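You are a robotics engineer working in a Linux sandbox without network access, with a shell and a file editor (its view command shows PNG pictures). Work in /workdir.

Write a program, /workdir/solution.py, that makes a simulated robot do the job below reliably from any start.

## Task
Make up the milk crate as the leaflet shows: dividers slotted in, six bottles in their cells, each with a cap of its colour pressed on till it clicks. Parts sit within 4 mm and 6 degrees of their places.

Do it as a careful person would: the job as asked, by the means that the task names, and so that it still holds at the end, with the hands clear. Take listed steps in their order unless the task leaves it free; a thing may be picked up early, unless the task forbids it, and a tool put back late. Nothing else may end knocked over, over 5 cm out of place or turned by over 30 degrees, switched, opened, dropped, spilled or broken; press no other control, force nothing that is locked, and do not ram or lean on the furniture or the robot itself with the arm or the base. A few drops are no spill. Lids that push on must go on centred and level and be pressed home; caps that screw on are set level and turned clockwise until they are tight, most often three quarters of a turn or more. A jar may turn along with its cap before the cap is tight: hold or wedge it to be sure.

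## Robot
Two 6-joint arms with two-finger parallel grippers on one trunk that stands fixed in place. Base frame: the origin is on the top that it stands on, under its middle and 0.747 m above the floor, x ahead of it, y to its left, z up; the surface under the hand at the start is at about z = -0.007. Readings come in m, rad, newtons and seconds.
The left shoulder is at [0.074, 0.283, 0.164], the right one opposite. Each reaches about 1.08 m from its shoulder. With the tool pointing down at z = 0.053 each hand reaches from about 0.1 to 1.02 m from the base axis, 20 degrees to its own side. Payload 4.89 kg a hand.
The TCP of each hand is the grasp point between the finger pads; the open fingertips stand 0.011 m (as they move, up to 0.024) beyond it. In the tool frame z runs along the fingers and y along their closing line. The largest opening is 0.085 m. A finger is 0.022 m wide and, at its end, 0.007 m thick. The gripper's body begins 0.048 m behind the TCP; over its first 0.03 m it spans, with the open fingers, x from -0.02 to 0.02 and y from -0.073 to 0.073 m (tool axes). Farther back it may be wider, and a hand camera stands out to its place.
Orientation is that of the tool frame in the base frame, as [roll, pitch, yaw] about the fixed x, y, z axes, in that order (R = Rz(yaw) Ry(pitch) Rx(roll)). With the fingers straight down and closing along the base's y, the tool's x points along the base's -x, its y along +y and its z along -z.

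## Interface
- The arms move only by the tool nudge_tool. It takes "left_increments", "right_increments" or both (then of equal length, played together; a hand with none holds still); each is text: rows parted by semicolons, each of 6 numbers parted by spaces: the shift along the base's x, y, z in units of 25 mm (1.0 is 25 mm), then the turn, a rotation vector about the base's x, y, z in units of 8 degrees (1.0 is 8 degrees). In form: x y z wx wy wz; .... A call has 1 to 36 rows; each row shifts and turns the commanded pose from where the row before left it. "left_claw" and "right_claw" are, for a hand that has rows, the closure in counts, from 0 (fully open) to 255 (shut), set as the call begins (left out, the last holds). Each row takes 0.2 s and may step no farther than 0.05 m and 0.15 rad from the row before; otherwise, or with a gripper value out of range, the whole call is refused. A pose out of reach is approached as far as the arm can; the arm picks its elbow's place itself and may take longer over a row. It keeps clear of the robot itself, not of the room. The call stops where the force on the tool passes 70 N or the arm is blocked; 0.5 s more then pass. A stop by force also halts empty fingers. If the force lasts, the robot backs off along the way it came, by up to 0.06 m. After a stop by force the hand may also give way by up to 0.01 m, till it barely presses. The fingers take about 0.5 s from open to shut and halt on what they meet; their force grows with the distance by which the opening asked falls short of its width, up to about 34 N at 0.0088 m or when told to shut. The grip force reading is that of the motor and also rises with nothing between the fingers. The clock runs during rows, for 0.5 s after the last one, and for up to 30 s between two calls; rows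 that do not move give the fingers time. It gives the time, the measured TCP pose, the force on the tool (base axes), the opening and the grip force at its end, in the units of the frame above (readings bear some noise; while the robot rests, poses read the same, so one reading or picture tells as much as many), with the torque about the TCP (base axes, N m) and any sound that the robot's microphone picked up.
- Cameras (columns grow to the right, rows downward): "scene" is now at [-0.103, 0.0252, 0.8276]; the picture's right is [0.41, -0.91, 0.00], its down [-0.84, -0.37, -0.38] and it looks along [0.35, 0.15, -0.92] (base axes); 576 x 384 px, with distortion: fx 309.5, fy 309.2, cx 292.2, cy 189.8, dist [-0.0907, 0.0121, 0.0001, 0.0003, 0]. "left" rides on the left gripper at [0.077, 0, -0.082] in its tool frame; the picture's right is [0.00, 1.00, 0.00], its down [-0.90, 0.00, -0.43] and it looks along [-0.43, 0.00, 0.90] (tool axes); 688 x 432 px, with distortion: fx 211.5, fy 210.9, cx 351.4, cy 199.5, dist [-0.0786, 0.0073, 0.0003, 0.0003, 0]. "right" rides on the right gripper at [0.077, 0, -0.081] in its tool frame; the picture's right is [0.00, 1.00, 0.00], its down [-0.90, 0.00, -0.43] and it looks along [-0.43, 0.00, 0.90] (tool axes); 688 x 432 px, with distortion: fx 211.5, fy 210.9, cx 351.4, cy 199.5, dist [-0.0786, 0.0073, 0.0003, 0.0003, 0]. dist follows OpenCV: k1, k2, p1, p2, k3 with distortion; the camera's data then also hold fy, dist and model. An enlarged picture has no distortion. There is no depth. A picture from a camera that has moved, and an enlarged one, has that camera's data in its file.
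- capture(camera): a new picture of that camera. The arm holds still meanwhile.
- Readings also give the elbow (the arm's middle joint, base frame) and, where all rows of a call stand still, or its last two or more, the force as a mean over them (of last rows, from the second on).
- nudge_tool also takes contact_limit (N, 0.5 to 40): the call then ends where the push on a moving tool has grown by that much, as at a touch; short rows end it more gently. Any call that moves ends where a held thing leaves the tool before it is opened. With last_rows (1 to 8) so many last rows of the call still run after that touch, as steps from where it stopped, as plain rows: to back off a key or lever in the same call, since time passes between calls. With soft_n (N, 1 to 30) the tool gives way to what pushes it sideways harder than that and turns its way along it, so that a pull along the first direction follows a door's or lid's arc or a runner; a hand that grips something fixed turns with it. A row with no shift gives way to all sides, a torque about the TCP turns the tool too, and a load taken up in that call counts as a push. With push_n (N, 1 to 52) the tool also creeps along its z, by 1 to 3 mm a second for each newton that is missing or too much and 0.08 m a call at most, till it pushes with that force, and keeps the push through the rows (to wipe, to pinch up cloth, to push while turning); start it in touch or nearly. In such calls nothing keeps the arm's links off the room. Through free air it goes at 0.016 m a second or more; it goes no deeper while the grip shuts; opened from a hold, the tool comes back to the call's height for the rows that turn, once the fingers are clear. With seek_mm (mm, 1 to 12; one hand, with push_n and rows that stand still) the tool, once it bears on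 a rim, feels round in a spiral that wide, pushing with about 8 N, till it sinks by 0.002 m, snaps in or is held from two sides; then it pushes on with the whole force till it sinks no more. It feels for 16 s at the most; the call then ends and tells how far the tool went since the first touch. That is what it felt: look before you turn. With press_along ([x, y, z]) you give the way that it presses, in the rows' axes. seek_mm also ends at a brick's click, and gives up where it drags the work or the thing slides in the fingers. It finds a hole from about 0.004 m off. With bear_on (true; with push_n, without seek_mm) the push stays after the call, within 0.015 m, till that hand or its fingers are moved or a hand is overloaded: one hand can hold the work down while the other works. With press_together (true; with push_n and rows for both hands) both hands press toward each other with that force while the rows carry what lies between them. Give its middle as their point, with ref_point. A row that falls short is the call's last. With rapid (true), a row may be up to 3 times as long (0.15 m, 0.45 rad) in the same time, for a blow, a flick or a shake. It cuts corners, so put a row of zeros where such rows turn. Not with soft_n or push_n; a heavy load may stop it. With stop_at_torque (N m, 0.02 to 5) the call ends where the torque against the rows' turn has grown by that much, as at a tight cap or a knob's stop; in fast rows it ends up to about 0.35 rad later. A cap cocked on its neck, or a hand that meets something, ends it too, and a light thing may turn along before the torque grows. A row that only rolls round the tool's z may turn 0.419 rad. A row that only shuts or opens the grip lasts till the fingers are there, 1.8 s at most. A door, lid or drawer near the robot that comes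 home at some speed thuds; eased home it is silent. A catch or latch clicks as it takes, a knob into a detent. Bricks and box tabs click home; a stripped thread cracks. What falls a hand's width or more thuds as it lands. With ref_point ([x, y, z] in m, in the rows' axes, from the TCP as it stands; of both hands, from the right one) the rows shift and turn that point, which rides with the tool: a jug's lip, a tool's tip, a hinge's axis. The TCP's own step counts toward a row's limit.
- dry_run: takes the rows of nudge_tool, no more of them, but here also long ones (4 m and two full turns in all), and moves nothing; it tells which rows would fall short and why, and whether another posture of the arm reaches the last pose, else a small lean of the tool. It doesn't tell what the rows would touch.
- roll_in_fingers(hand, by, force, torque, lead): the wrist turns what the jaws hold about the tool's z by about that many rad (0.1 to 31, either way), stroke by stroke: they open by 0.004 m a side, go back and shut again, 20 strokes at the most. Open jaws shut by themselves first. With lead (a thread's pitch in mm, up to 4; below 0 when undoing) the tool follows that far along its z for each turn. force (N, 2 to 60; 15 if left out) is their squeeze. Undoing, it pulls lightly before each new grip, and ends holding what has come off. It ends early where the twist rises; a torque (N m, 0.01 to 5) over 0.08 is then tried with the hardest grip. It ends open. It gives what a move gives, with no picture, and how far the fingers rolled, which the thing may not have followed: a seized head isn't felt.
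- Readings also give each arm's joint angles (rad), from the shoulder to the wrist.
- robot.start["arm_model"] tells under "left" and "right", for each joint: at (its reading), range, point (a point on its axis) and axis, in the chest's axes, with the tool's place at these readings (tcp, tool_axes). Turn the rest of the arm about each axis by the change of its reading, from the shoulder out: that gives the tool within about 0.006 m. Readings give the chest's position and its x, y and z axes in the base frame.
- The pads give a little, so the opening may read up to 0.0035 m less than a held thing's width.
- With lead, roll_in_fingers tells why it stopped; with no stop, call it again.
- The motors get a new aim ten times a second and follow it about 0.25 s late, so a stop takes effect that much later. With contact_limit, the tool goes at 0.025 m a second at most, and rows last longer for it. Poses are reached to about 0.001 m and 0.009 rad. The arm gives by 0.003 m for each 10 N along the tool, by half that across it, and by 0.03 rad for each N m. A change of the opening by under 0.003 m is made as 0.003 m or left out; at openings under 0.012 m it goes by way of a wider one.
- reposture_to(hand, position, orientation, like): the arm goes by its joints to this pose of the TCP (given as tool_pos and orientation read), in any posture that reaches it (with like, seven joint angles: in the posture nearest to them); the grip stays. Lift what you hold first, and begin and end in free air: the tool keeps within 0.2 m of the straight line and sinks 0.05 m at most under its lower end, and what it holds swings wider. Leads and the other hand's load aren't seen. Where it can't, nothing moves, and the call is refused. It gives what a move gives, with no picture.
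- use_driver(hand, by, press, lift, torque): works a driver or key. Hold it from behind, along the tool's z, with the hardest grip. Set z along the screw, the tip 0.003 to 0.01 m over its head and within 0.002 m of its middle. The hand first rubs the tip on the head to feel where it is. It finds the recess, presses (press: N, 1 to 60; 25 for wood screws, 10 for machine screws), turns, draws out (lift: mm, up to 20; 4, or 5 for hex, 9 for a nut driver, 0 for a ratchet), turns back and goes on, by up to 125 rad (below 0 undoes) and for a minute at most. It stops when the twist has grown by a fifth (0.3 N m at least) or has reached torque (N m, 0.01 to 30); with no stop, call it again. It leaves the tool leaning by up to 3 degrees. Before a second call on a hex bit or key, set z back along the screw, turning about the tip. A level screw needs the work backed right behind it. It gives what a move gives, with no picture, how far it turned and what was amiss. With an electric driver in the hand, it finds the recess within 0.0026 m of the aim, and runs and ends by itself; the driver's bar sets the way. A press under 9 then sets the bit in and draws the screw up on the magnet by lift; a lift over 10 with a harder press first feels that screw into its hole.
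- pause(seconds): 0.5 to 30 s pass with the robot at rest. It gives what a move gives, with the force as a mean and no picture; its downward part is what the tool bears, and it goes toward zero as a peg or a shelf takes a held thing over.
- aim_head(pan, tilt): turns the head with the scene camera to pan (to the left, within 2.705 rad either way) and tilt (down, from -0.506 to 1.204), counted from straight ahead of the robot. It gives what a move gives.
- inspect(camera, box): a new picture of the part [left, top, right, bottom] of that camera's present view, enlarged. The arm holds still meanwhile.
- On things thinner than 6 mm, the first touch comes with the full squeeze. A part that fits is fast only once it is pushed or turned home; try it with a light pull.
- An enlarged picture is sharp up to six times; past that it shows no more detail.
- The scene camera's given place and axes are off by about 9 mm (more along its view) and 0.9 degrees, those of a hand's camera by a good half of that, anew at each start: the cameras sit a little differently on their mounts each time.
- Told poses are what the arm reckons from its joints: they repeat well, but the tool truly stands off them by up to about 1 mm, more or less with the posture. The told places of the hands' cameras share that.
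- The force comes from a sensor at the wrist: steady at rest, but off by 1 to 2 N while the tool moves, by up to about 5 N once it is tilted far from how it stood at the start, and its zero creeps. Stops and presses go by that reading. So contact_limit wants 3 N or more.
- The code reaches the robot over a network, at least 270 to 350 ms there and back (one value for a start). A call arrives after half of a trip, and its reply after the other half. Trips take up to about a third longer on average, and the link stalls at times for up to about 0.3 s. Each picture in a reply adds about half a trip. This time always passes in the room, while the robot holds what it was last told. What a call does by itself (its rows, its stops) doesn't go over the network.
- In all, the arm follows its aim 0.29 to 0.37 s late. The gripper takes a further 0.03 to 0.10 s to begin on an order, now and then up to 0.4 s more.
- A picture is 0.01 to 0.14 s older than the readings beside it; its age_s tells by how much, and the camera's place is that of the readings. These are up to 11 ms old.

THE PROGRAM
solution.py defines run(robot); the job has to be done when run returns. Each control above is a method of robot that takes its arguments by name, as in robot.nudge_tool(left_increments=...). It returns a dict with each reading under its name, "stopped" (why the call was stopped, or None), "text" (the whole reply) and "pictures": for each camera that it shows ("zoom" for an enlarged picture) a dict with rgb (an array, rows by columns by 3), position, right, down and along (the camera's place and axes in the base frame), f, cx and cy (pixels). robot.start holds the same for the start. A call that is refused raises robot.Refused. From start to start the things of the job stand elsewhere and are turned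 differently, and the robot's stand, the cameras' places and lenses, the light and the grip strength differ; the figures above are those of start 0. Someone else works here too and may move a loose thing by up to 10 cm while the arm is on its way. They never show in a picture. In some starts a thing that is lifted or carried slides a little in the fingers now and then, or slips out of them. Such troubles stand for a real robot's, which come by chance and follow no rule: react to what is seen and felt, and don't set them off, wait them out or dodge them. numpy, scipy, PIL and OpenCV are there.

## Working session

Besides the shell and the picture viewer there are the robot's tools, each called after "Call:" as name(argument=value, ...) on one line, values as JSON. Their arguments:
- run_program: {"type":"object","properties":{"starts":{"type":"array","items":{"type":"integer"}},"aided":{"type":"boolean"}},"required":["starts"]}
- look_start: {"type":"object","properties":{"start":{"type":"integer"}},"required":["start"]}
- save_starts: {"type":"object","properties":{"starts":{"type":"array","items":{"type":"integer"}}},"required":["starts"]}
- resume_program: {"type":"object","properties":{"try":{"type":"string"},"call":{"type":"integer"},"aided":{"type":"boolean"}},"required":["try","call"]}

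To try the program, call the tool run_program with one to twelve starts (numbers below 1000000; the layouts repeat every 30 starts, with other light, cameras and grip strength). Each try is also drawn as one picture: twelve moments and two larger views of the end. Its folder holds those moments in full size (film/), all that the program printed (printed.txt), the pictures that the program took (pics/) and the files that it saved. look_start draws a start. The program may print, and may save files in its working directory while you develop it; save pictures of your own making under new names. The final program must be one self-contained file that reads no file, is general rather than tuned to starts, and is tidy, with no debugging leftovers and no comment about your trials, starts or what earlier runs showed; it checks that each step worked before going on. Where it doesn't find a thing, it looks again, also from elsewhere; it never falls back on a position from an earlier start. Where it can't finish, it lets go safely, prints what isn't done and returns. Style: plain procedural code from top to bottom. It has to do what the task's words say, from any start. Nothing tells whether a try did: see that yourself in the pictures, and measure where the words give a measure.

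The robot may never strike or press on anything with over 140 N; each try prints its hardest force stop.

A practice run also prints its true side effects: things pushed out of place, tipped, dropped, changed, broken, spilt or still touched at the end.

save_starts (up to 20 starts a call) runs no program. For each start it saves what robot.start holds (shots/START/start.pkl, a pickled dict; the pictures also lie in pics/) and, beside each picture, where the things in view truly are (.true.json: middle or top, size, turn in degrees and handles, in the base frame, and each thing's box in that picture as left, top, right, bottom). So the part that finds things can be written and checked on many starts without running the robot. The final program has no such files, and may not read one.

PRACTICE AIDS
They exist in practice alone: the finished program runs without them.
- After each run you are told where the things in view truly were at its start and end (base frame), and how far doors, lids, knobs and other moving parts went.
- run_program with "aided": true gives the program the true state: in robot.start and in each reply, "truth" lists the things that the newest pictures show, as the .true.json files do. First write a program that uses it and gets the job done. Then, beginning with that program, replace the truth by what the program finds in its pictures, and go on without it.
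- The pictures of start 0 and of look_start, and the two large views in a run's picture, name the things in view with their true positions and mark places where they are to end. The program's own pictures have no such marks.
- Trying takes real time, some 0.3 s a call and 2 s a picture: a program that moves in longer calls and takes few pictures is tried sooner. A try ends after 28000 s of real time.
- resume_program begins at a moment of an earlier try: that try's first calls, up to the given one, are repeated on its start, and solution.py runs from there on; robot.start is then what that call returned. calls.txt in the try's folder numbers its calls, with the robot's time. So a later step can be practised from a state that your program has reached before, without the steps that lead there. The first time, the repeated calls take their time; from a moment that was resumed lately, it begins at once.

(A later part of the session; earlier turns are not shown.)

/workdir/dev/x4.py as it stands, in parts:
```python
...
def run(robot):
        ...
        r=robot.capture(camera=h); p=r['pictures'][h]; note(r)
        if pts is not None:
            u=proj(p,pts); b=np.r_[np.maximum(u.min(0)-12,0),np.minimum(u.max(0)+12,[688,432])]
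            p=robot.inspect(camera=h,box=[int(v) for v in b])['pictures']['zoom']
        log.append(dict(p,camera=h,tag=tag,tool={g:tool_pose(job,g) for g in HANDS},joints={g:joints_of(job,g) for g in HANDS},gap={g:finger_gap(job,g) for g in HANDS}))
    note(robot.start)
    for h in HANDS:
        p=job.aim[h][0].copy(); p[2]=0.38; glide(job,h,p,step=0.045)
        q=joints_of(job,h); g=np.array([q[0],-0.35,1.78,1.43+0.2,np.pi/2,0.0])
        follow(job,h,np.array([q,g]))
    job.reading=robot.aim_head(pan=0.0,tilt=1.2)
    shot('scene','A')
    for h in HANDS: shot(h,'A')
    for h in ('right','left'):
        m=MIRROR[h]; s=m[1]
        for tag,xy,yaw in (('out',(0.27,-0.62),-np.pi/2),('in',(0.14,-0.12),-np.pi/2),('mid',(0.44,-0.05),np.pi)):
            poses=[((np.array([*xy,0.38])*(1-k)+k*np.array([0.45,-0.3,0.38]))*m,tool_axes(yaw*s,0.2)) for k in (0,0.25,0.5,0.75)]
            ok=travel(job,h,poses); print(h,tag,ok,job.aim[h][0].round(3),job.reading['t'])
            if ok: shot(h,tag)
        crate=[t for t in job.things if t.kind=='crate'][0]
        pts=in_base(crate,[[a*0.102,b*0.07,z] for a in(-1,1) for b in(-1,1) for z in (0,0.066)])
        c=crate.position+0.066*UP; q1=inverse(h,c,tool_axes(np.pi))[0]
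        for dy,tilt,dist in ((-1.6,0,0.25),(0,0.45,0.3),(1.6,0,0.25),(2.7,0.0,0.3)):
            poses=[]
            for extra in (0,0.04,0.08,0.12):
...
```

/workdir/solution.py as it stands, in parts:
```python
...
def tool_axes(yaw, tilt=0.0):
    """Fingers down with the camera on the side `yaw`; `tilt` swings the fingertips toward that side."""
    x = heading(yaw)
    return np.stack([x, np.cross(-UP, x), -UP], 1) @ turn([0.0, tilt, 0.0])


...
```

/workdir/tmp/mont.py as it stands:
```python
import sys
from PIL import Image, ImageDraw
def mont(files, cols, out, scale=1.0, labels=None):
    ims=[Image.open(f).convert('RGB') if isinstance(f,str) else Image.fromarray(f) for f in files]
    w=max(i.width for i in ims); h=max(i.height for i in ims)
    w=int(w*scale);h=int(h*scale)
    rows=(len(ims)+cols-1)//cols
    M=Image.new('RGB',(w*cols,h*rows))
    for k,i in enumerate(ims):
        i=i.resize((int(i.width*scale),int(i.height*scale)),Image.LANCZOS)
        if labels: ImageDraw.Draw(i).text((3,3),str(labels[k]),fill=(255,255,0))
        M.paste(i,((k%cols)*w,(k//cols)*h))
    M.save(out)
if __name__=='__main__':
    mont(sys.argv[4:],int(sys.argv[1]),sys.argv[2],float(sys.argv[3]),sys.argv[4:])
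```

View /workdir/tmp/m1.png

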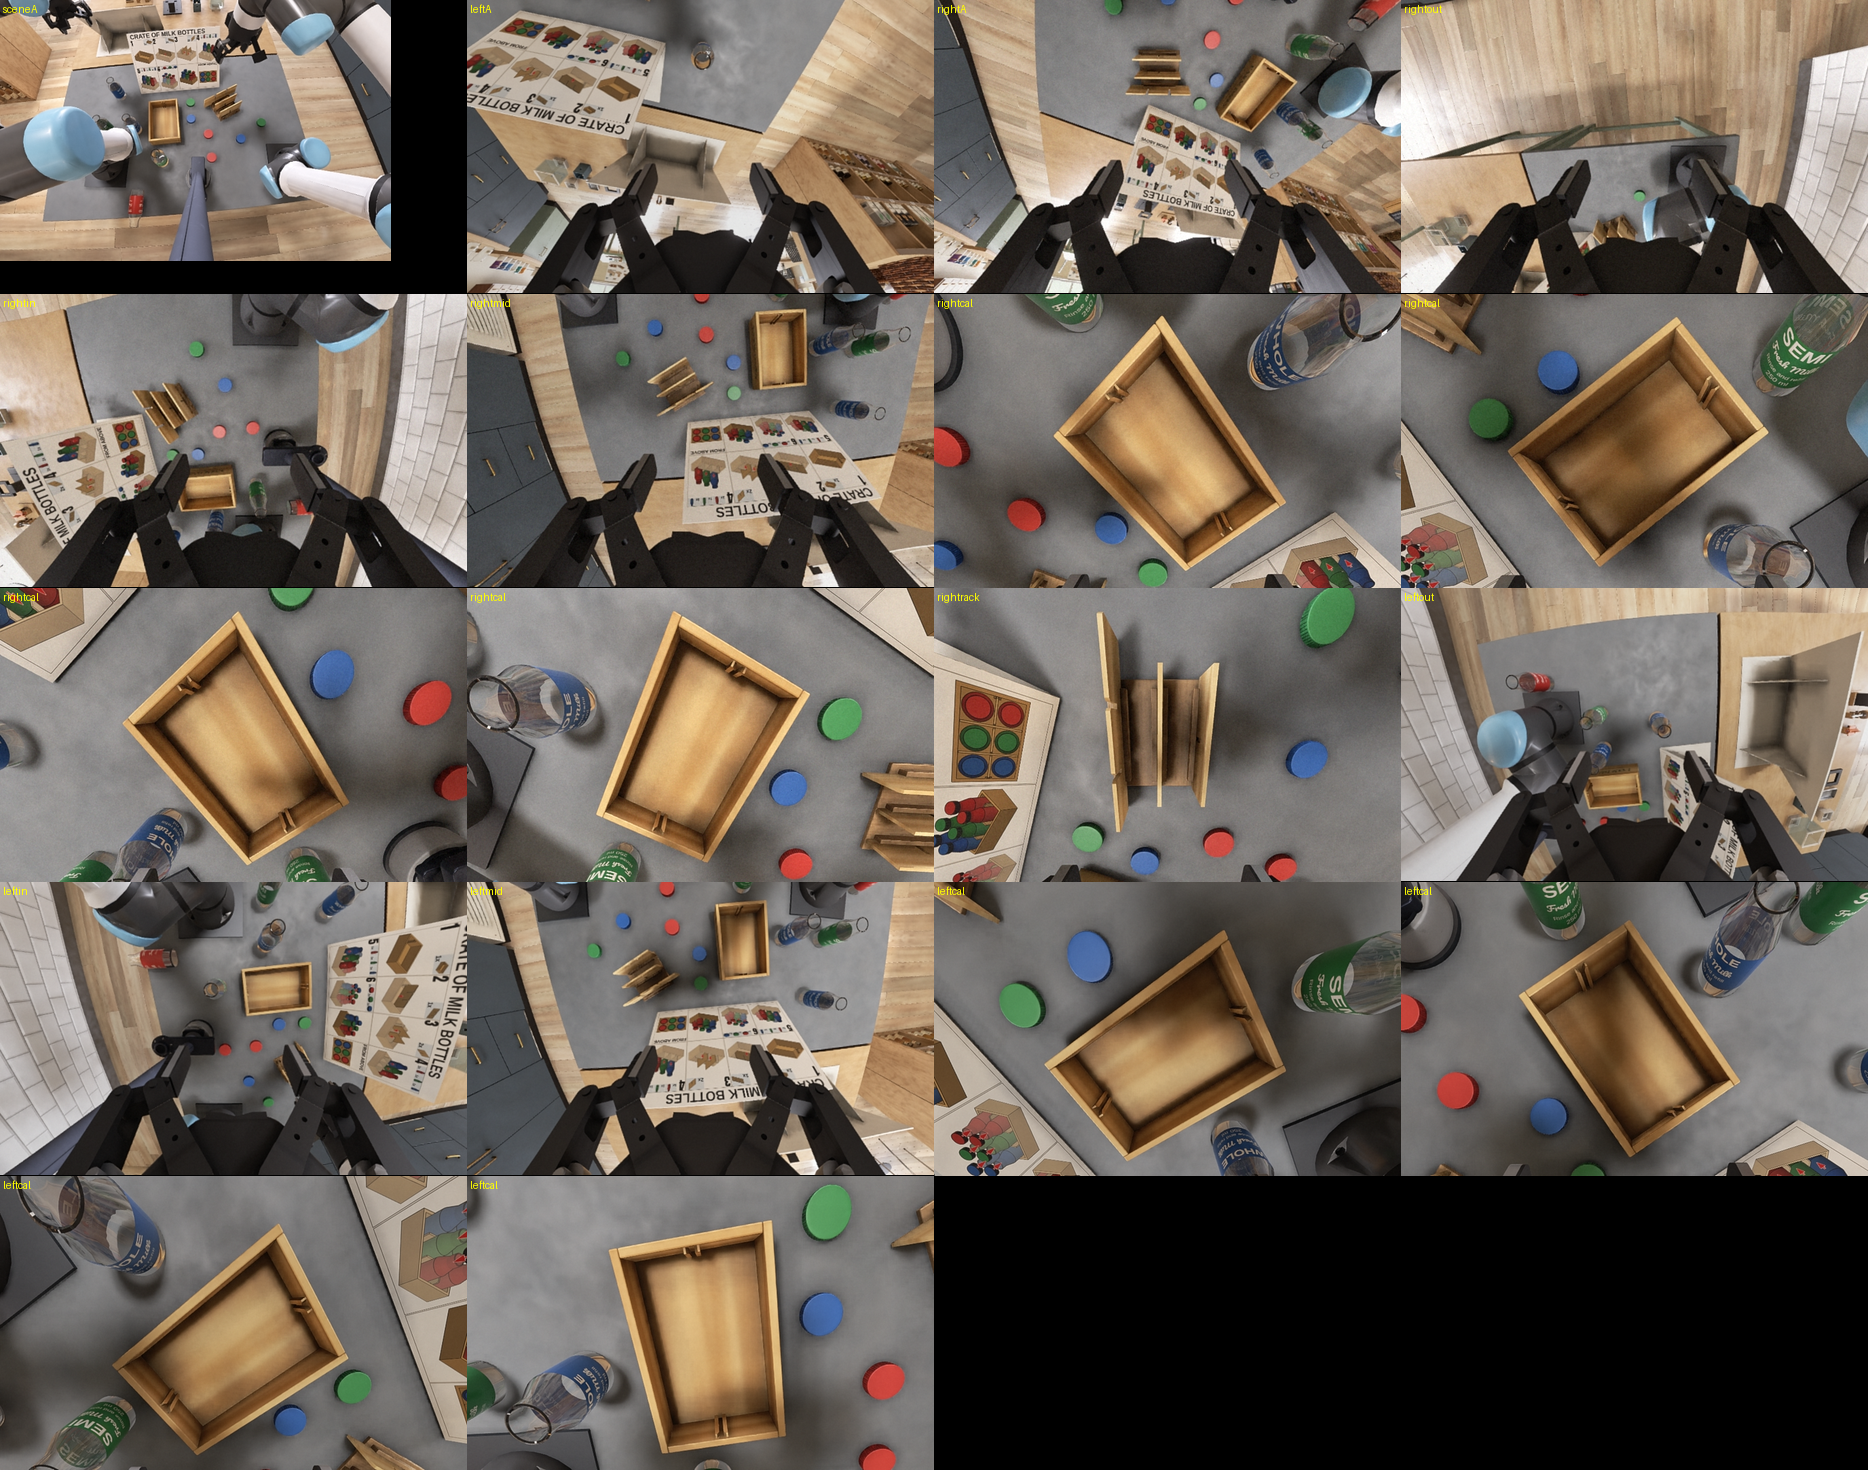

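```bash
cd /workdir; python3 - <<'E'
s=open('dev/x4.py').read()
s=s.replace("1.43+0.2","1.43-0.25").replace("q[0],-0.35,1.78,1.43","q[0],-0.2,1.63,1.43")
s=s.replace("for tag,xy,yaw in (('out',(0.27,-0.62),-np.pi/2),('in',(0.14,-0.12),-np.pi/2),('mid',(0.44,-0.05),np.pi)):","for tag,xy,yaw,tl in (('out',(0.25,-0.66),np.pi/2,0.45),('in',(0.14,-0.10),-np.pi/2,0.3),('mid',(0.46,-0.12),np.pi,0.4)):")
s=s.replace("tool_axes(yaw*s,0.2)","tool_axes(yaw*s,tl)")
open('dev/x4.py','w').write(s)
E
cat dev/p[0-4]*.py dev/x4.py > solution.py
```

```text
(no output)
```

Call:
run_program(starts=[0,1,2,3,4,5,6,7,8,9,10,11], aided=true)

```text
start 0: the program ran to its end; ended at 86 s after 49 calls; force stops 0; side effects: none; picture: runs/008_start0/film.png
truly, at the start (base frame, m): milk crate middle [0.395, 0.071, 0.026], turned -86.0 degrees; long divider middle [0.49, -0.156, 0.038], turned -92.0 degrees; short divider middle [0.4, -0.153, 0.038], turned -92.0 degrees; short divider middle [0.445, -0.154, 0.038], turned -92.0 degrees; whole milk bottle middle [0.401, 0.381, 0.066], turned -32.0 degrees; whole milk bottle middle [0.234, -0.042, 0.066], turned -14.0 degrees; semi-skimmed milk bottle middle [0.411, 0.273, 0.066], turned -160.0 degrees; semi-skimmed milk bottle middle [0.165, 0.49, 0.066], turned 68.0 degrees; skimmed milk bottle middle [0.355, 0.501, 0.066], turned 163.0 degrees; blue bottle cap middle [0.174, 0.195, 0.0], turned -27.0 degrees; blue bottle cap middle [0.256, 0.158, 0.0], turned -173.0 degrees; green bottle cap middle [0.436, -0.279, 0.0], turned -30.0 degrees; green bottle cap middle [0.135, -0.122, 0.0], turned 75.0 degrees; red bottle cap middle [0.232, -0.181, 0.0], turned -94.0 degrees; red bottle cap middle [0.319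, -0.243, 0.0], turned 157.0 degrees; divider rack middle [0.445, -0.154, 0.005], turned -92.0 degrees
truly, at the end (base frame, m): milk crate middle [0.395, 0.071, 0.026], turned -86.0 degrees; long divider middle [0.49, -0.156, 0.038], turned -92.0 degrees; short divider middle [0.4, -0.153, 0.038], turned -92.0 degrees; short divider middle [0.445, -0.154, 0.038], turned -92.0 degrees; whole milk bottle middle [0.401, 0.381, 0.066], turned -32.0 degrees; whole milk bottle middle [0.234, -0.042, 0.066], turned -14.0 degrees; semi-skimmed milk bottle middle [0.411, 0.273, 0.066], turned -160.0 degrees; semi-skimmed milk bottle middle [0.165, 0.49, 0.066], turned 68.0 degrees; skimmed milk bottle middle [0.355, 0.501, 0.066], turned 163.0 degrees; skimmed milk bottle middle [0.228, 0.405, 0.066], turned 131.0 degrees; blue bottle cap middle [0.174, 0.195, 0.0], turned -27.0 degrees; blue bottle cap middle [0.256, 0.158, 0.0], turned -173.0 degrees; green bottle cap middle [0.436, -0.279, 0.0], turned -30.0 degrees; green bottle cap middle [0.135, -0.122, 0.0], turned 75.0 degrees; red bottle cap middle [0.232, -0.181, 0.0], turned -94.0 degrees; red bottle cap middle [0.319, -0.243, 0.0], turned 157.0 degrees

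start 1: the program ran to its end; ended at 82 s after 49 calls; force stops 0; side effects: none; picture: runs/008_start1/film.png
truly, at the start (base frame, m): milk crate middle [0.299, -0.011, 0.027], turned -72.0 degrees; long divider middle [0.448, -0.216, 0.039], turned -77.0 degrees; short divider middle [0.36, -0.235, 0.039], turned -77.0 degrees; short divider middle [0.404, -0.225, 0.039], turned -77.0 degrees; whole milk bottle middle [0.034, 0.152, 0.067], turned -130.0 degrees; whole milk bottle middle [0.151, -0.031, 0.067], turned 167.0 degrees; semi-skimmed milk bottle middle [0.201, 0.221, 0.022], turned 55.0 degrees; semi-skimmed milk bottle middle [0.409, 0.237, 0.067], turned -78.0 degrees; skimmed milk bottle middle [0.31, 0.292, 0.022], turned 131.0 degrees; skimmed milk bottle middle [0.433, 0.32, 0.067], turned 14.0 degrees; blue bottle cap middle [0.442, 0.072, 0.001], turned 18.0 degrees; blue bottle cap middle [0.151, 0.141, 0.001], turned 47.0 degrees; green bottle cap middle [0.457, -0.028, 0.001], turned 18.0 degrees; green bottle cap middle [0.207, -0.24, 0.001], turned 111.0 degrees; red bottle cap middle [0.338, -0.354, 0.001], turned -3.0 degrees; red bottle cap middle [0.179, -0.141, 0.001], turned 54.0 degrees
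truly, at the end (base frame, m): milk crate middle [0.299, -0.011, 0.027], turned -72.0 degrees; long divider middle [0.448, -0.216, 0.039], turned -77.0 degrees; short divider middle [0.36, -0.235, 0.039], turned -77.0 degrees; short divider middle [0.404, -0.225, 0.039], turned -77.0 degrees; whole milk bottle middle [0.034, 0.152, 0.067], turned -130.0 degrees; whole milk bottle middle [0.151, -0.031, 0.067], turned 167.0 degrees; semi-skimmed milk bottle middle [0.201, 0.221, 0.022], turned 55.0 degrees; semi-skimmed milk bottle middle [0.409, 0.237, 0.067], turned -78.0 degrees; skimmed milk bottle middle [0.31, 0.292, 0.022], turned 131.0 degrees; skimmed milk bottle middle [0.433, 0.32, 0.067], turned 14.0 degrees; blue bottle cap middle [0.442, 0.072, 0.001], turned 18.0 degrees; blue bottle cap middle [0.151, 0.141, 0.001], turned 47.0 degrees; green bottle cap middle [0.457, -0.028, 0.001], turned 18.0 degrees; green bottle cap middle [0.207, -0.24, 0.001], turned 111.0 degrees; red bottle cap middle [0.338, -0.354, 0.001], turned -3.0 degrees; red bottle cap middle [0.179, -0.141, 0.001], turned 54.0 degrees

start 2: the program ran to its end; ended at 52 s after 33 calls; force stops 0; side effects: none; picture: runs/008_start2/film.png
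truly, at the start (base frame, m): milk crate middle [0.256, -0.138, 0.029], turned -52.0 degrees; long divider middle [0.529, -0.305, 0.041], turned -94.0 degrees; short divider middle [0.439, -0.299, 0.041], turned -94.0 degrees; short divider middle [0.484, -0.302, 0.041], turned -94.0 degrees; whole milk bottle middle [-0.059, 0.251, 0.069], turned -131.0 degrees; whole milk bottle middle [0.102, -0.172, 0.069], turned -162.0 degrees; semi-skimmed milk bottle middle [0.213, 0.22, 0.069], turned 127.0 degrees; semi-skimmed milk bottle middle [0.057, 0.105, 0.069], turned -144.0 degrees; skimmed milk bottle middle [-0.088, -0.045, 0.069], turned 60.0 degrees; skimmed milk bottle middle [0.247, 0.112, 0.069], turned -117.0 degrees; green bottle cap middle [0.403, -0.099, 0.003], turned 45.0 degrees; green bottle cap middle [0.393, -0.46, 0.003], turned 30.0 degrees; red bottle cap middle [0.372, -0.007, 0.003], turned 67.0 degrees; red bottle cap middle [0.314, -0.35, 0.003], turned 129.0 degrees; leaflet middle [0.607, 0.453, 0.129], turned 125.0 degrees; divider rack middle [0.484, -0.302, 0.008], turned -94.0 degrees
truly, at the end (base frame, m): milk crate middle [0.256, -0.138, 0.029], turned -52.0 degrees; long divider middle [0.529, -0.305, 0.041], turned -94.0 degrees; short divider middle [0.439, -0.299, 0.041], turned -94.0 degrees; short divider middle [0.484, -0.302, 0.041], turned -94.0 degrees; whole milk bottle middle [-0.059, 0.251, 0.069], turned -131.0 degrees; whole milk bottle middle [0.102, -0.172, 0.069], turned -162.0 degrees; semi-skimmed milk bottle middle [0.213, 0.22, 0.069], turned 127.0 degrees; semi-skimmed milk bottle middle [0.057, 0.105, 0.069], turned -144.0 degrees; skimmed milk bottle middle [-0.088, -0.045, 0.069], turned 60.0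 degrees; skimmed milk bottle middle [0.247, 0.112, 0.069], turned -117.0 degrees; blue bottle cap middle [0.146, -0.313, 0.003], turned 132.0 degrees; blue bottle cap middle [0.222, -0.389, 0.003], turned -156.0 degrees; green bottle cap middle [0.403, -0.099, 0.003], turned 45.0 degrees; green bottle cap middle [0.393, -0.46, 0.003], turned 30.0 degrees; red bottle cap middle [0.372, -0.007, 0.003], turned 67.0 degrees; red bottle cap middle [0.314, -0.35, 0.003], turned 129.0 degrees

start 3: the program ran to its end; ended at 80 s after 49 calls; force stops 0; side effects: none; picture: runs/008_start3/film.png
truly, at the start (base frame, m): milk crate middle [0.248, 0.038, 0.025], turned 93.0 degrees; long divider middle [0.436, -0.188, 0.037], turned -75.0 degrees; short divider middle [0.349, -0.211, 0.037], turned -75.0 degrees; short divider middle [0.393, -0.2, 0.037], turned -75.0 degrees; whole milk bottle middle [0.267, 0.367, 0.065], turned 8.0 degrees; whole milk bottle middle [0.409, 0.091, 0.065], turned -154.0 degrees; semi-skimmed milk bottle middle [0.064, 0.15, 0.065], turned 166.0 degrees; semi-skimmed milk bottle middle [0.428, 0.401, 0.065], turned 113.0 degrees; skimmed milk bottle middle [0.282, 0.242, 0.065], turned -44.0 degrees; skimmed milk bottle middle [0.378, 0.279, 0.065], turned -129.0 degrees; blue bottle cap middle [0.27, -0.227, -0.001], turned -40.0 degrees; blue bottle cap middle [0.309, -0.417, -0.001], turned -159.0 degrees; green bottle cap middle [0.167, -0.236, -0.001], turned 2.0 degrees; green bottle cap middle [0.315, -0.338, -0.001], turned 85.0 degrees; red bottle cap middle [0.457, -0.055, -0.001], turned -174.0 degrees; red bottle cap middle [0.163, -0.139, -0.001], turned 97.0 degrees
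truly, at the end (base frame, m): milk crate middle [0.248, 0.038, 0.025], turned 93.0 degrees; long divider middle [0.436, -0.188, 0.037], turned -75.0 degrees; short divider middle [0.349, -0.211, 0.037], turned -75.0 degrees; short divider middle [0.393, -0.2, 0.037], turned -75.0 degrees; whole milk bottle middle [0.267, 0.367, 0.065], turned 8.0 degrees; whole milk bottle middle [0.409, 0.091, 0.065], turned -154.0 degrees; semi-skimmed milk bottle middle [0.064, 0.15, 0.065], turned 166.0 degrees; semi-skimmed milk bottle middle [0.428, 0.401, 0.065], turned 113.0 degrees; skimmed milk bottle middle [0.282, 0.242, 0.065], turned -44.0 degrees; skimmed milk bottle middle [0.378, 0.279, 0.065], turned -129.0 degrees; blue bottle cap middle [0.27, -0.227, -0.001], turned -40.0 degrees; blue bottle cap middle [0.309, -0.417, -0.001], turned -159.0 degrees; green bottle cap middle [0.167, -0.236, -0.001], turned 2.0 degrees; green bottle cap middle [0.315, -0.338, -0.001], turned 85.0 degrees; red bottle cap middle [0.457, -0.055, -0.001], turned -174.0 degrees; red bottle cap middle [0.163, -0.139, -0.001], turned 97.0 degrees

start 4: the program ran to its end; ended at 80 s after 48 calls; force stops 0; side effects: none; picture: runs/008_start4/film.png
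truly, at the start (base frame, m): milk crate middle [0.263, 0.161, 0.026], turned -174.0 degrees; long divider middle [0.399, -0.111, 0.038], turned -60.0 degrees; short divider middle [0.32, -0.155, 0.038], turned -60.0 degrees; short divider middle [0.36, -0.133, 0.038], turned -60.0 degrees; whole milk bottle middle [0.427, 0.414, 0.066], turned 95.0 degrees; whole milk bottle middle [0.233, 0.306, 0.066], turned -99.0 degrees; semi-skimmed milk bottle middle [0.078, 0.165, 0.066], turned 24.0 degrees; semi-skimmed milk bottle middle [0.228, 0.438, 0.066], turned 13.0 degrees; skimmed milk bottle middle [0.048, 0.546, 0.066], turned 54.0 degrees; skimmed milk bottle middle [-0.125, 0.259, 0.021], turned 90.0 degrees; blue bottle cap middle [0.184, -0.203, 0.0], turned -104.0 degrees; blue bottle cap middle [0.289, 0.036, 0.0], turned 67.0 degrees; green bottle cap middle [0.382, 0.04, 0.0], turned 104.0 degrees; green bottle cap middle [0.27, -0.312, 0.0], turned 148.0 degrees; red bottle cap middle [0.209, -0.049, 0.0], turned -12.0 degrees; red bottle cap middle [0.094, -0.061, 0.0], turned 31.0 degrees
truly, at the end (base frame, m): milk crate middle [0.263, 0.161, 0.026], turned -174.0 degrees; long divider middle [0.399, -0.111, 0.038], turned -60.0 degrees; short divider middle [0.32, -0.155, 0.038], turned -60.0 degrees; short divider middle [0.36, -0.133, 0.038], turned -60.0 degrees; whole milk bottle middle [0.427, 0.414, 0.066], turned 95.0 degrees; whole milk bottle middle [0.233, 0.306, 0.066], turned -99.0 degrees; semi-skimmed milk bottle middle [0.078, 0.165, 0.066], turned 24.0 degrees; semi-skimmed milk bottle middle [0.228, 0.438, 0.066], turned 13.0 degrees; skimmed milk bottle middle [0.048, 0.546, 0.066], turned 54.0 degrees; skimmed milk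 bottle middle [-0.125, 0.259, 0.021], turned 90.0 degrees; blue bottle cap middle [0.184, -0.203, 0.0], turned -104.0 degrees; blue bottle cap middle [0.289, 0.036, 0.0], turned 67.0 degrees; green bottle cap middle [0.382, 0.04, 0.0], turned 104.0 degrees; green bottle cap middle [0.27, -0.312, 0.0], turned 148.0 degrees; red bottle cap middle [0.209, -0.049, 0.0], turned -12.0 degrees; red bottle cap middle [0.094, -0.061, 0.0], turned 31.0 degrees

start 5: the program ran to its end; ended at 72 s after 46 calls; force stops 0; side effects: none; picture: runs/008_start5/film.png
truly, at the start (base frame, m): milk crate middle [0.325, -0.039, 0.033], turned -83.0 degrees; long divider middle [0.525, -0.21, 0.045], turned -80.0 degrees; short divider middle [0.436, -0.226, 0.045], turned -80.0 degrees; short divider middle [0.481, -0.218, 0.045], turned -80.0 degrees; whole milk bottle middle [0.238, 0.164, 0.073], turned 153.0 degrees; whole milk bottle middle [0.126, 0.145, 0.073], turned -66.0 degrees; semi-skimmed milk bottle middle [0.235, 0.371, 0.073], turned -133.0 degrees; semi-skimmed milk bottle middle [0.431, 0.147, 0.073], turned 112.0 degrees; skimmed milk bottle middle [0.148, 0.016, 0.073], turned 37.0 degrees; skimmed milk bottle middle [0.174, 0.252, 0.073], turned -98.0 degrees; blue bottle cap middle [0.312, -0.288, 0.007], turned -86.0 degrees; blue bottle cap middle [0.293, -0.222, 0.007], turned -178.0 degrees; green bottle cap middle [0.356, -0.197, 0.007], turned -67.0 degrees; green bottle cap middle [0.463, -0.38, 0.007], turned 92.0 degrees; red bottle cap middle [0.142, -0.082, 0.007], turned -43.0 degrees; red bottle cap middle [0.102, -0.257, 0.007], turned -110.0 degrees
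truly, at the end (base frame, m): milk crate middle [0.325, -0.039, 0.033], turned -83.0 degrees; long divider middle [0.525, -0.21, 0.045], turned -80.0 degrees; short divider middle [0.436, -0.226, 0.045], turned -80.0 degrees; short divider middle [0.481, -0.218, 0.045], turned -80.0 degrees; whole milk bottle middle [0.238, 0.164, 0.073], turned 153.0 degrees; whole milk bottle middle [0.126, 0.145, 0.073], turned -66.0 degrees; semi-skimmed milk bottle middle [0.235, 0.371, 0.073], turned -133.0 degrees; semi-skimmed milk bottle middle [0.431, 0.147, 0.073], turned 112.0 degrees; skimmed milk bottle middle [0.148, 0.016, 0.073], turned 37.0 degrees; skimmed milk bottle middle [0.174, 0.252, 0.073], turned -98.0 degrees; blue bottle cap middle [0.312, -0.288, 0.007], turned -86.0 degrees; blue bottle cap middle [0.293, -0.222, 0.007], turned -178.0 degrees; green bottle cap middle [0.356, -0.197, 0.007], turned -67.0 degrees; green bottle cap middle [0.463, -0.38, 0.007], turned 92.0 degrees; red bottle cap middle [0.142, -0.082, 0.007], turned -43.0 degrees; red bottle cap middle [0.102, -0.257, 0.007], turned -110.0 degrees

start 6: the program ran to its end; ended at 81 s after 49 calls; force stops 0; side effects: none; picture: runs/008_start6/film.png
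truly, at the start (base frame, m): milk crate middle [0.239, -0.082, 0.024], turned -23.0 degrees; long divider middle [0.482, -0.294, 0.036], turned -79.0 degrees; short divider middle [0.394, -0.312, 0.036], turned -79.0 degrees; short divider middle [0.438, -0.303, 0.036], turned -79.0 degrees; whole milk bottle middle [0.254, 0.279, 0.019], turned -74.0 degrees; whole milk bottle middle [0.414, 0.041, 0.064], turned 42.0 degrees; semi-skimmed milk bottle middle [0.324, 0.209, 0.064], turned -117.0 degrees; semi-skimmed milk bottle middle [0.445, 0.237, 0.064], turned -93.0 degrees; skimmed milk bottle middle [0.118, 0.077, 0.064], turned -75.0 degrees; skimmed milk bottle middle [0.244, 0.088, 0.064], turned -137.0 degrees; blue bottle cap middle [0.304, -0.285, -0.002], turned 50.0 degrees; blue bottle cap middle [0.219, -0.269, -0.002], turned 89.0 degrees; green bottle cap middle [0.148, -0.277, -0.002], turned 17.0 degrees; green bottle cap middle [0.424, -0.121, -0.002], turned 43.0 degrees; red bottle cap middle [0.178, -0.459, -0.002], turned -176.0 degrees; red bottle cap middle [0.32, -0.389, -0.002], turned 80.0 degrees
truly, at the end (base frame, m): milk crate middle [0.239, -0.082, 0.024], turned -23.0 degrees; long divider middle [0.482, -0.294, 0.036], turned -79.0 degrees; short divider middle [0.394, -0.312, 0.036], turned -79.0 degrees; short divider middle [0.438, -0.303, 0.036], turned -79.0 degrees; whole milk bottle middle [0.254, 0.279, 0.019], turned -74.0 degrees; whole milk bottle middle [0.414, 0.041, 0.064], turned 42.0 degrees; semi-skimmed milk bottle middle [0.324, 0.209, 0.064], turned -117.0 degrees; semi-skimmed milk bottle middle [0.445, 0.237, 0.064], turned -93.0 degrees; skimmed milk bottle middle [0.118, 0.077, 0.064], turned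 -75.0 degrees; skimmed milk bottle middle [0.244, 0.088, 0.064], turned -137.0 degrees; blue bottle cap middle [0.304, -0.285, -0.002], turned 50.0 degrees; blue bottle cap middle [0.219, -0.269, -0.002], turned 89.0 degrees; green bottle cap middle [0.148, -0.277, -0.002], turned 17.0 degrees; green bottle cap middle [0.424, -0.121, -0.002], turned 43.0 degrees; red bottle cap middle [0.178, -0.459, -0.002], turned -176.0 degrees; red bottle cap middle [0.32, -0.389, -0.002], turned 80.0 degrees

start 7: the program ran to its end; ended at 80 s after 47 calls; force stops 0; side effects: none; picture: runs/008_start7/film.png
truly, at the start (base frame, m): milk crate middle [0.246, -0.028, 0.031], turned -170.0 degrees; long divider middle [0.463, -0.289, 0.043], turned -96.0 degrees; short divider middle [0.373, -0.279, 0.043], turned -96.0 degrees; short divider middle [0.418, -0.284, 0.043], turned -96.0 degrees; whole milk bottle middle [0.324, 0.175, 0.071], turned 95.0 degrees; whole milk bottle middle [0.122, 0.106, 0.071], turned 128.0 degrees; semi-skimmed milk bottle middle [0.255, 0.263, 0.071], turned -105.0 degrees; semi-skimmed milk bottle middle [0.435, 0.1, 0.071], turned 154.0 degrees; skimmed milk bottle middle [0.437, -0.057, 0.071], turned -113.0 degrees; skimmed milk bottle middle [0.136, 0.215, 0.071], turned -48.0 degrees; blue bottle cap middle [0.379, -0.442, 0.005], turned 94.0 degrees; green bottle cap middle [0.289, -0.467, 0.005], turned -174.0 degrees; green bottle cap middle [0.4, -0.143, 0.005], turned 115.0 degrees; red bottle cap middle [0.279, -0.265, 0.005], turned 167.0 degrees; red bottle cap middle [0.322, -0.15, 0.005], turned -172.0 degrees; leaflet middle [0.612, -0.1, 0.131], turned -88.0 degrees
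truly, at the end (base frame, m): milk crate middle [0.246, -0.028, 0.031], turned -170.0 degrees; long divider middle [0.463, -0.289, 0.043], turned -96.0 degrees; short divider middle [0.373, -0.279, 0.043], turned -96.0 degrees; short divider middle [0.418, -0.284, 0.043], turned -96.0 degrees; whole milk bottle middle [0.324, 0.175, 0.071], turned 95.0 degrees; whole milk bottle middle [0.122, 0.106, 0.071], turned 128.0 degrees; semi-skimmed milk bottle middle [0.255, 0.263, 0.071], turned -105.0 degrees; semi-skimmed milk bottle middle [0.435, 0.1, 0.071], turned 154.0 degrees; skimmed milk bottle middle [0.437, -0.057, 0.071], turned -113.0 degrees; skimmed milk bottle middle [0.136, 0.215, 0.071], turned -48.0 degrees; blue bottle cap middle [0.379, -0.442, 0.005], turned 94.0 degrees; blue bottle cap middle [0.182, -0.485, 0.005], turned -80.0 degrees; green bottle cap middle [0.289, -0.467, 0.005], turned -174.0 degrees; green bottle cap middle [0.4, -0.143, 0.005], turned 115.0 degrees; red bottle cap middle [0.279, -0.265, 0.005], turned 167.0 degrees; red bottle cap middle [0.322, -0.15, 0.005], turned -172.0 degrees

start 8: the program ran to its end; ended at 80 s after 48 calls; force stops 0; side effects: none; picture: runs/008_start8/film.png
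truly, at the start (base frame, m): milk crate middle [0.327, -0.049, 0.024], turned -66.0 degrees; long divider middle [0.506, -0.232, 0.036], turned -69.0 degrees; short divider middle [0.422, -0.264, 0.036], turned -69.0 degrees; short divider middle [0.464, -0.248, 0.036], turned -69.0 degrees; whole milk bottle middle [0.218, 0.305, 0.064], turned -7.0 degrees; whole milk bottle middle [0.141, -0.099, 0.064], turned 53.0 degrees; semi-skimmed milk bottle middle [0.379, 0.161, 0.064], turned -13.0 degrees; semi-skimmed milk bottle middle [0.243, 0.14, 0.064], turned 169.0 degrees; skimmed milk bottle middle [0.156, 0.309, 0.064], turned -85.0 degrees; skimmed milk bottle middle [0.043, 0.14, 0.064], turned -108.0 degrees; blue bottle cap middle [0.636, -0.299, -0.002], turned 171.0 degrees; blue bottle cap middle [0.283, -0.285, -0.002], turned -1.0 degrees; green bottle cap middle [0.398, -0.398, -0.002], turned -173.0 degrees; green bottle cap middle [0.334, -0.447, -0.002], turned 122.0 degrees; red bottle cap middle [0.479, -0.015, -0.002], turned -119.0 degrees; red bottle cap middle [0.195, -0.315, -0.002], turned 83.0 degrees
truly, at the end (base frame, m): milk crate middle [0.327, -0.049, 0.024], turned -66.0 degrees; long divider middle [0.506, -0.232, 0.036], turned -69.0 degrees; short divider middle [0.422, -0.264, 0.036], turned -69.0 degrees; short divider middle [0.464, -0.248, 0.036], turned -69.0 degrees; whole milk bottle middle [0.218, 0.305, 0.064], turned -7.0 degrees; whole milk bottle middle [0.141, -0.099, 0.064], turned 53.0 degrees; semi-skimmed milk bottle middle [0.379, 0.161, 0.064], turned -13.0 degrees; semi-skimmed milk bottle middle [0.243, 0.14, 0.064], turned 169.0 degrees; skimmed milk bottle middle [0.156, 0.309, 0.064], turned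 -85.0 degrees; skimmed milk bottle middle [0.043, 0.14, 0.064], turned -108.0 degrees; blue bottle cap middle [0.636, -0.299, -0.002], turned 171.0 degrees; blue bottle cap middle [0.283, -0.285, -0.002], turned -1.0 degrees; green bottle cap middle [0.398, -0.398, -0.002], turned -173.0 degrees; green bottle cap middle [0.334, -0.447, -0.002], turned 122.0 degrees; red bottle cap middle [0.479, -0.015, -0.002], turned -119.0 degrees; red bottle cap middle [0.195, -0.315, -0.002], turned 83.0 degrees

start 9: the program ran to its end; ended at 78 s after 47 calls; force stops 0; side effects: none; picture: runs/008_start9/film.png
truly, at the start (base frame, m): milk crate middle [0.188, -0.066, 0.025], turned -77.0 degrees; long divider middle [0.487, -0.317, 0.037], turned -86.0 degrees; short divider middle [0.397, -0.324, 0.037], turned -86.0 degrees; short divider middle [0.442, -0.321, 0.037], turned -86.0 degrees; whole milk bottle middle [0.351, 0.265, 0.065], turned -79.0 degrees; whole milk bottle middle [0.434, 0.024, 0.065], turned -65.0 degrees; semi-skimmed milk bottle middle [0.178, 0.332, 0.065], turned -101.0 degrees; semi-skimmed milk bottle middle [0.114, 0.115, 0.065], turned -159.0 degrees; skimmed milk bottle middle [0.463, 0.286, 0.065], turned 125.0 degrees; skimmed milk bottle middle [0.387, 0.143, 0.065], turned -26.0 degrees; blue bottle cap middle [0.596, -0.252, -0.001], turned -96.0 degrees; blue bottle cap middle [0.349, -0.197, -0.001], turned 93.0 degrees; green bottle cap middle [0.281, -0.414, -0.001], turned -54.0 degrees; green bottle cap middle [0.161, -0.265, -0.001], turned 163.0 degrees; red bottle cap middle [0.326, 0.006, -0.001], turned 107.0 degrees; red bottle cap middle [0.267, -0.229, -0.001], turned 151.0 degrees
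truly, at the end (base frame, m): milk crate middle [0.188, -0.066, 0.025], turned -77.0 degrees; long divider middle [0.487, -0.317, 0.037], turned -86.0 degrees; short divider middle [0.397, -0.324, 0.037], turned -86.0 degrees; short divider middle [0.442, -0.321, 0.037], turned -86.0 degrees; whole milk bottle middle [0.351, 0.265, 0.065], turned -79.0 degrees; whole milk bottle middle [0.434, 0.024, 0.065], turned -65.0 degrees; semi-skimmed milk bottle middle [0.178, 0.332, 0.065], turned -101.0 degrees; semi-skimmed milk bottle middle [0.114, 0.115, 0.065], turned -159.0 degrees; skimmed milk bottle middle [0.463, 0.286, 0.065], turned 125.0 degrees; skimmed milk bottle middle [0.387, 0.143, 0.065], turned -26.0 degrees; blue bottle cap middle [0.596, -0.252, -0.001], turned -96.0 degrees; blue bottle cap middle [0.349, -0.197, -0.001], turned 93.0 degrees; green bottle cap middle [0.281, -0.414, -0.001], turned -54.0 degrees; green bottle cap middle [0.161, -0.265, -0.001], turned 163.0 degrees; red bottle cap middle [0.326, 0.006, -0.001], turned 107.0 degrees; red bottle cap middle [0.267, -0.229, -0.001], turned 151.0 degrees

start 10: the program ran to its end; ended at 86 s after 49 calls; force stops 0; side effects: none; picture: runs/008_start10/film.png
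truly, at the start (base frame, m): milk crate middle [0.367, 0.088, 0.027], turned 39.0 degrees; long divider middle [0.449, -0.186, 0.039], turned -94.0 degrees; short divider middle [0.359, -0.18, 0.039], turned -94.0 degrees; short divider middle [0.404, -0.183, 0.039], turned -94.0 degrees; whole milk bottle middle [0.166, 0.131, 0.067], turned 25.0 degrees; semi-skimmed milk bottle middle [0.305, 0.277, 0.067], turned 63.0 degrees; semi-skimmed milk bottle middle [0.447, 0.537, 0.067], turned 25.0 degrees; skimmed milk bottle middle [0.334, 0.369, 0.067], turned 77.0 degrees; skimmed milk bottle middle [0.512, 0.345, 0.067], turned -60.0 degrees; blue bottle cap middle [0.203, -0.312, 0.001], turned 1.0 degrees; blue bottle cap middle [0.073, 0.082, 0.001], turned -148.0 degrees; green bottle cap middle [0.162, -0.155, 0.001], turned 21.0 degrees; green bottle cap middle [0.077, -0.214, 0.001], turned -26.0 degrees; red bottle cap middle [0.246, -0.237, 0.001], turned -34.0 degrees; red bottle cap middle [0.181, -0.053, 0.001], turned -48.0 degrees; leaflet middle [0.609, 0.061, 0.126], turned -97.0 degrees
truly, at the end (base frame, m): milk crate middle [0.367, 0.088, 0.027], turned 39.0 degrees; long divider middle [0.449, -0.186, 0.039], turned -94.0 degrees; short divider middle [0.359, -0.18, 0.039], turned -94.0 degrees; short divider middle [0.404, -0.183, 0.039], turned -94.0 degrees; whole milk bottle middle [0.248, 0.417, 0.067], turned -20.0 degrees; whole milk bottle middle [0.166, 0.131, 0.067], turned 25.0 degrees; semi-skimmed milk bottle middle [0.305, 0.277, 0.067], turned 63.0 degrees; semi-skimmed milk bottle middle [0.447, 0.537, 0.067], turned 25.0 degrees; skimmed milk bottle middle [0.334, 0.369, 0.067], turned 77.0 degrees; skimmed milk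 bottle middle [0.512, 0.345, 0.067], turned -60.0 degrees; blue bottle cap middle [0.203, -0.312, 0.001], turned 1.0 degrees; blue bottle cap middle [0.073, 0.082, 0.001], turned -148.0 degrees; green bottle cap middle [0.162, -0.155, 0.001], turned 21.0 degrees; green bottle cap middle [0.077, -0.214, 0.001], turned -26.0 degrees; red bottle cap middle [0.246, -0.237, 0.001], turned -34.0 degrees; red bottle cap middle [0.181, -0.053, 0.001], turned -48.0 degrees

start 11: the program ran to its end; ended at 78 s after 47 calls; force stops 0; side effects: none; picture: runs/008_start11/film.png
truly, at the start (base frame, m): milk crate middle [0.319, -0.023, 0.025], turned -69.0 degrees; long divider middle [0.434, -0.265, 0.037], turned -104.0 degrees; short divider middle [0.347, -0.243, 0.037], turned -104.0 degrees; short divider middle [0.39, -0.254, 0.037], turned -104.0 degrees; whole milk bottle middle [0.421, 0.173, 0.065], turned -111.0 degrees; whole milk bottle middle [0.438, 0.284, 0.065], turned 174.0 degrees; semi-skimmed milk bottle middle [0.248, 0.189, 0.065], turned -54.0 degrees; semi-skimmed milk bottle middle [0.215, 0.315, 0.065], turned -27.0 degrees; skimmed milk bottle middle [0.1, 0.035, 0.065], turned 111.0 degrees; skimmed milk bottle middle [0.051, 0.119, 0.065], turned 64.0 degrees; blue bottle cap middle [0.167, -0.063, -0.001], turned 36.0 degrees; blue bottle cap middle [0.471, -0.099, -0.001], turned -115.0 degrees; green bottle cap middle [0.229, -0.196, -0.001], turned 132.0 degrees; green bottle cap middle [0.268, -0.298, -0.001], turned 115.0 degrees; red bottle cap middle [0.459, 0.012, -0.001], turned 80.0 degrees; leaflet middle [0.614, 0.013, 0.125], turned -85.0 degrees
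truly, at the end (base frame, m): milk crate middle [0.319, -0.023, 0.025], turned -69.0 degrees; long divider middle [0.434, -0.265, 0.037], turned -104.0 degrees; short divider middle [0.347, -0.243, 0.037], turned -104.0 degrees; short divider middle [0.39, -0.254, 0.037], turned -104.0 degrees; whole milk bottle middle [0.421, 0.173, 0.065], turned -111.0 degrees; whole milk bottle middle [0.438, 0.284, 0.065], turned 174.0 degrees; semi-skimmed milk bottle middle [0.248, 0.189, 0.065], turned -54.0 degrees; semi-skimmed milk bottle middle [0.215, 0.315, 0.065], turned -27.0 degrees; skimmed milk bottle middle [0.1, 0.035, 0.065], turned 111.0 degrees; skimmed milk bottle middle [0.051, 0.119, 0.065], turned 64.0 degrees; blue bottle cap middle [0.167, -0.063, -0.001], turned 36.0 degrees; blue bottle cap middle [0.471, -0.099, -0.001], turned -115.0 degrees; green bottle cap middle [0.229, -0.196, -0.001], turned 132.0 degrees; green bottle cap middle [0.268, -0.298, -0.001], turned 115.0 degrees; red bottle cap middle [0.303, -0.442, -0.001], turned 57.0 degrees; red bottle cap middle [0.459, 0.012, -0.001], turned 80.0 degrees
```

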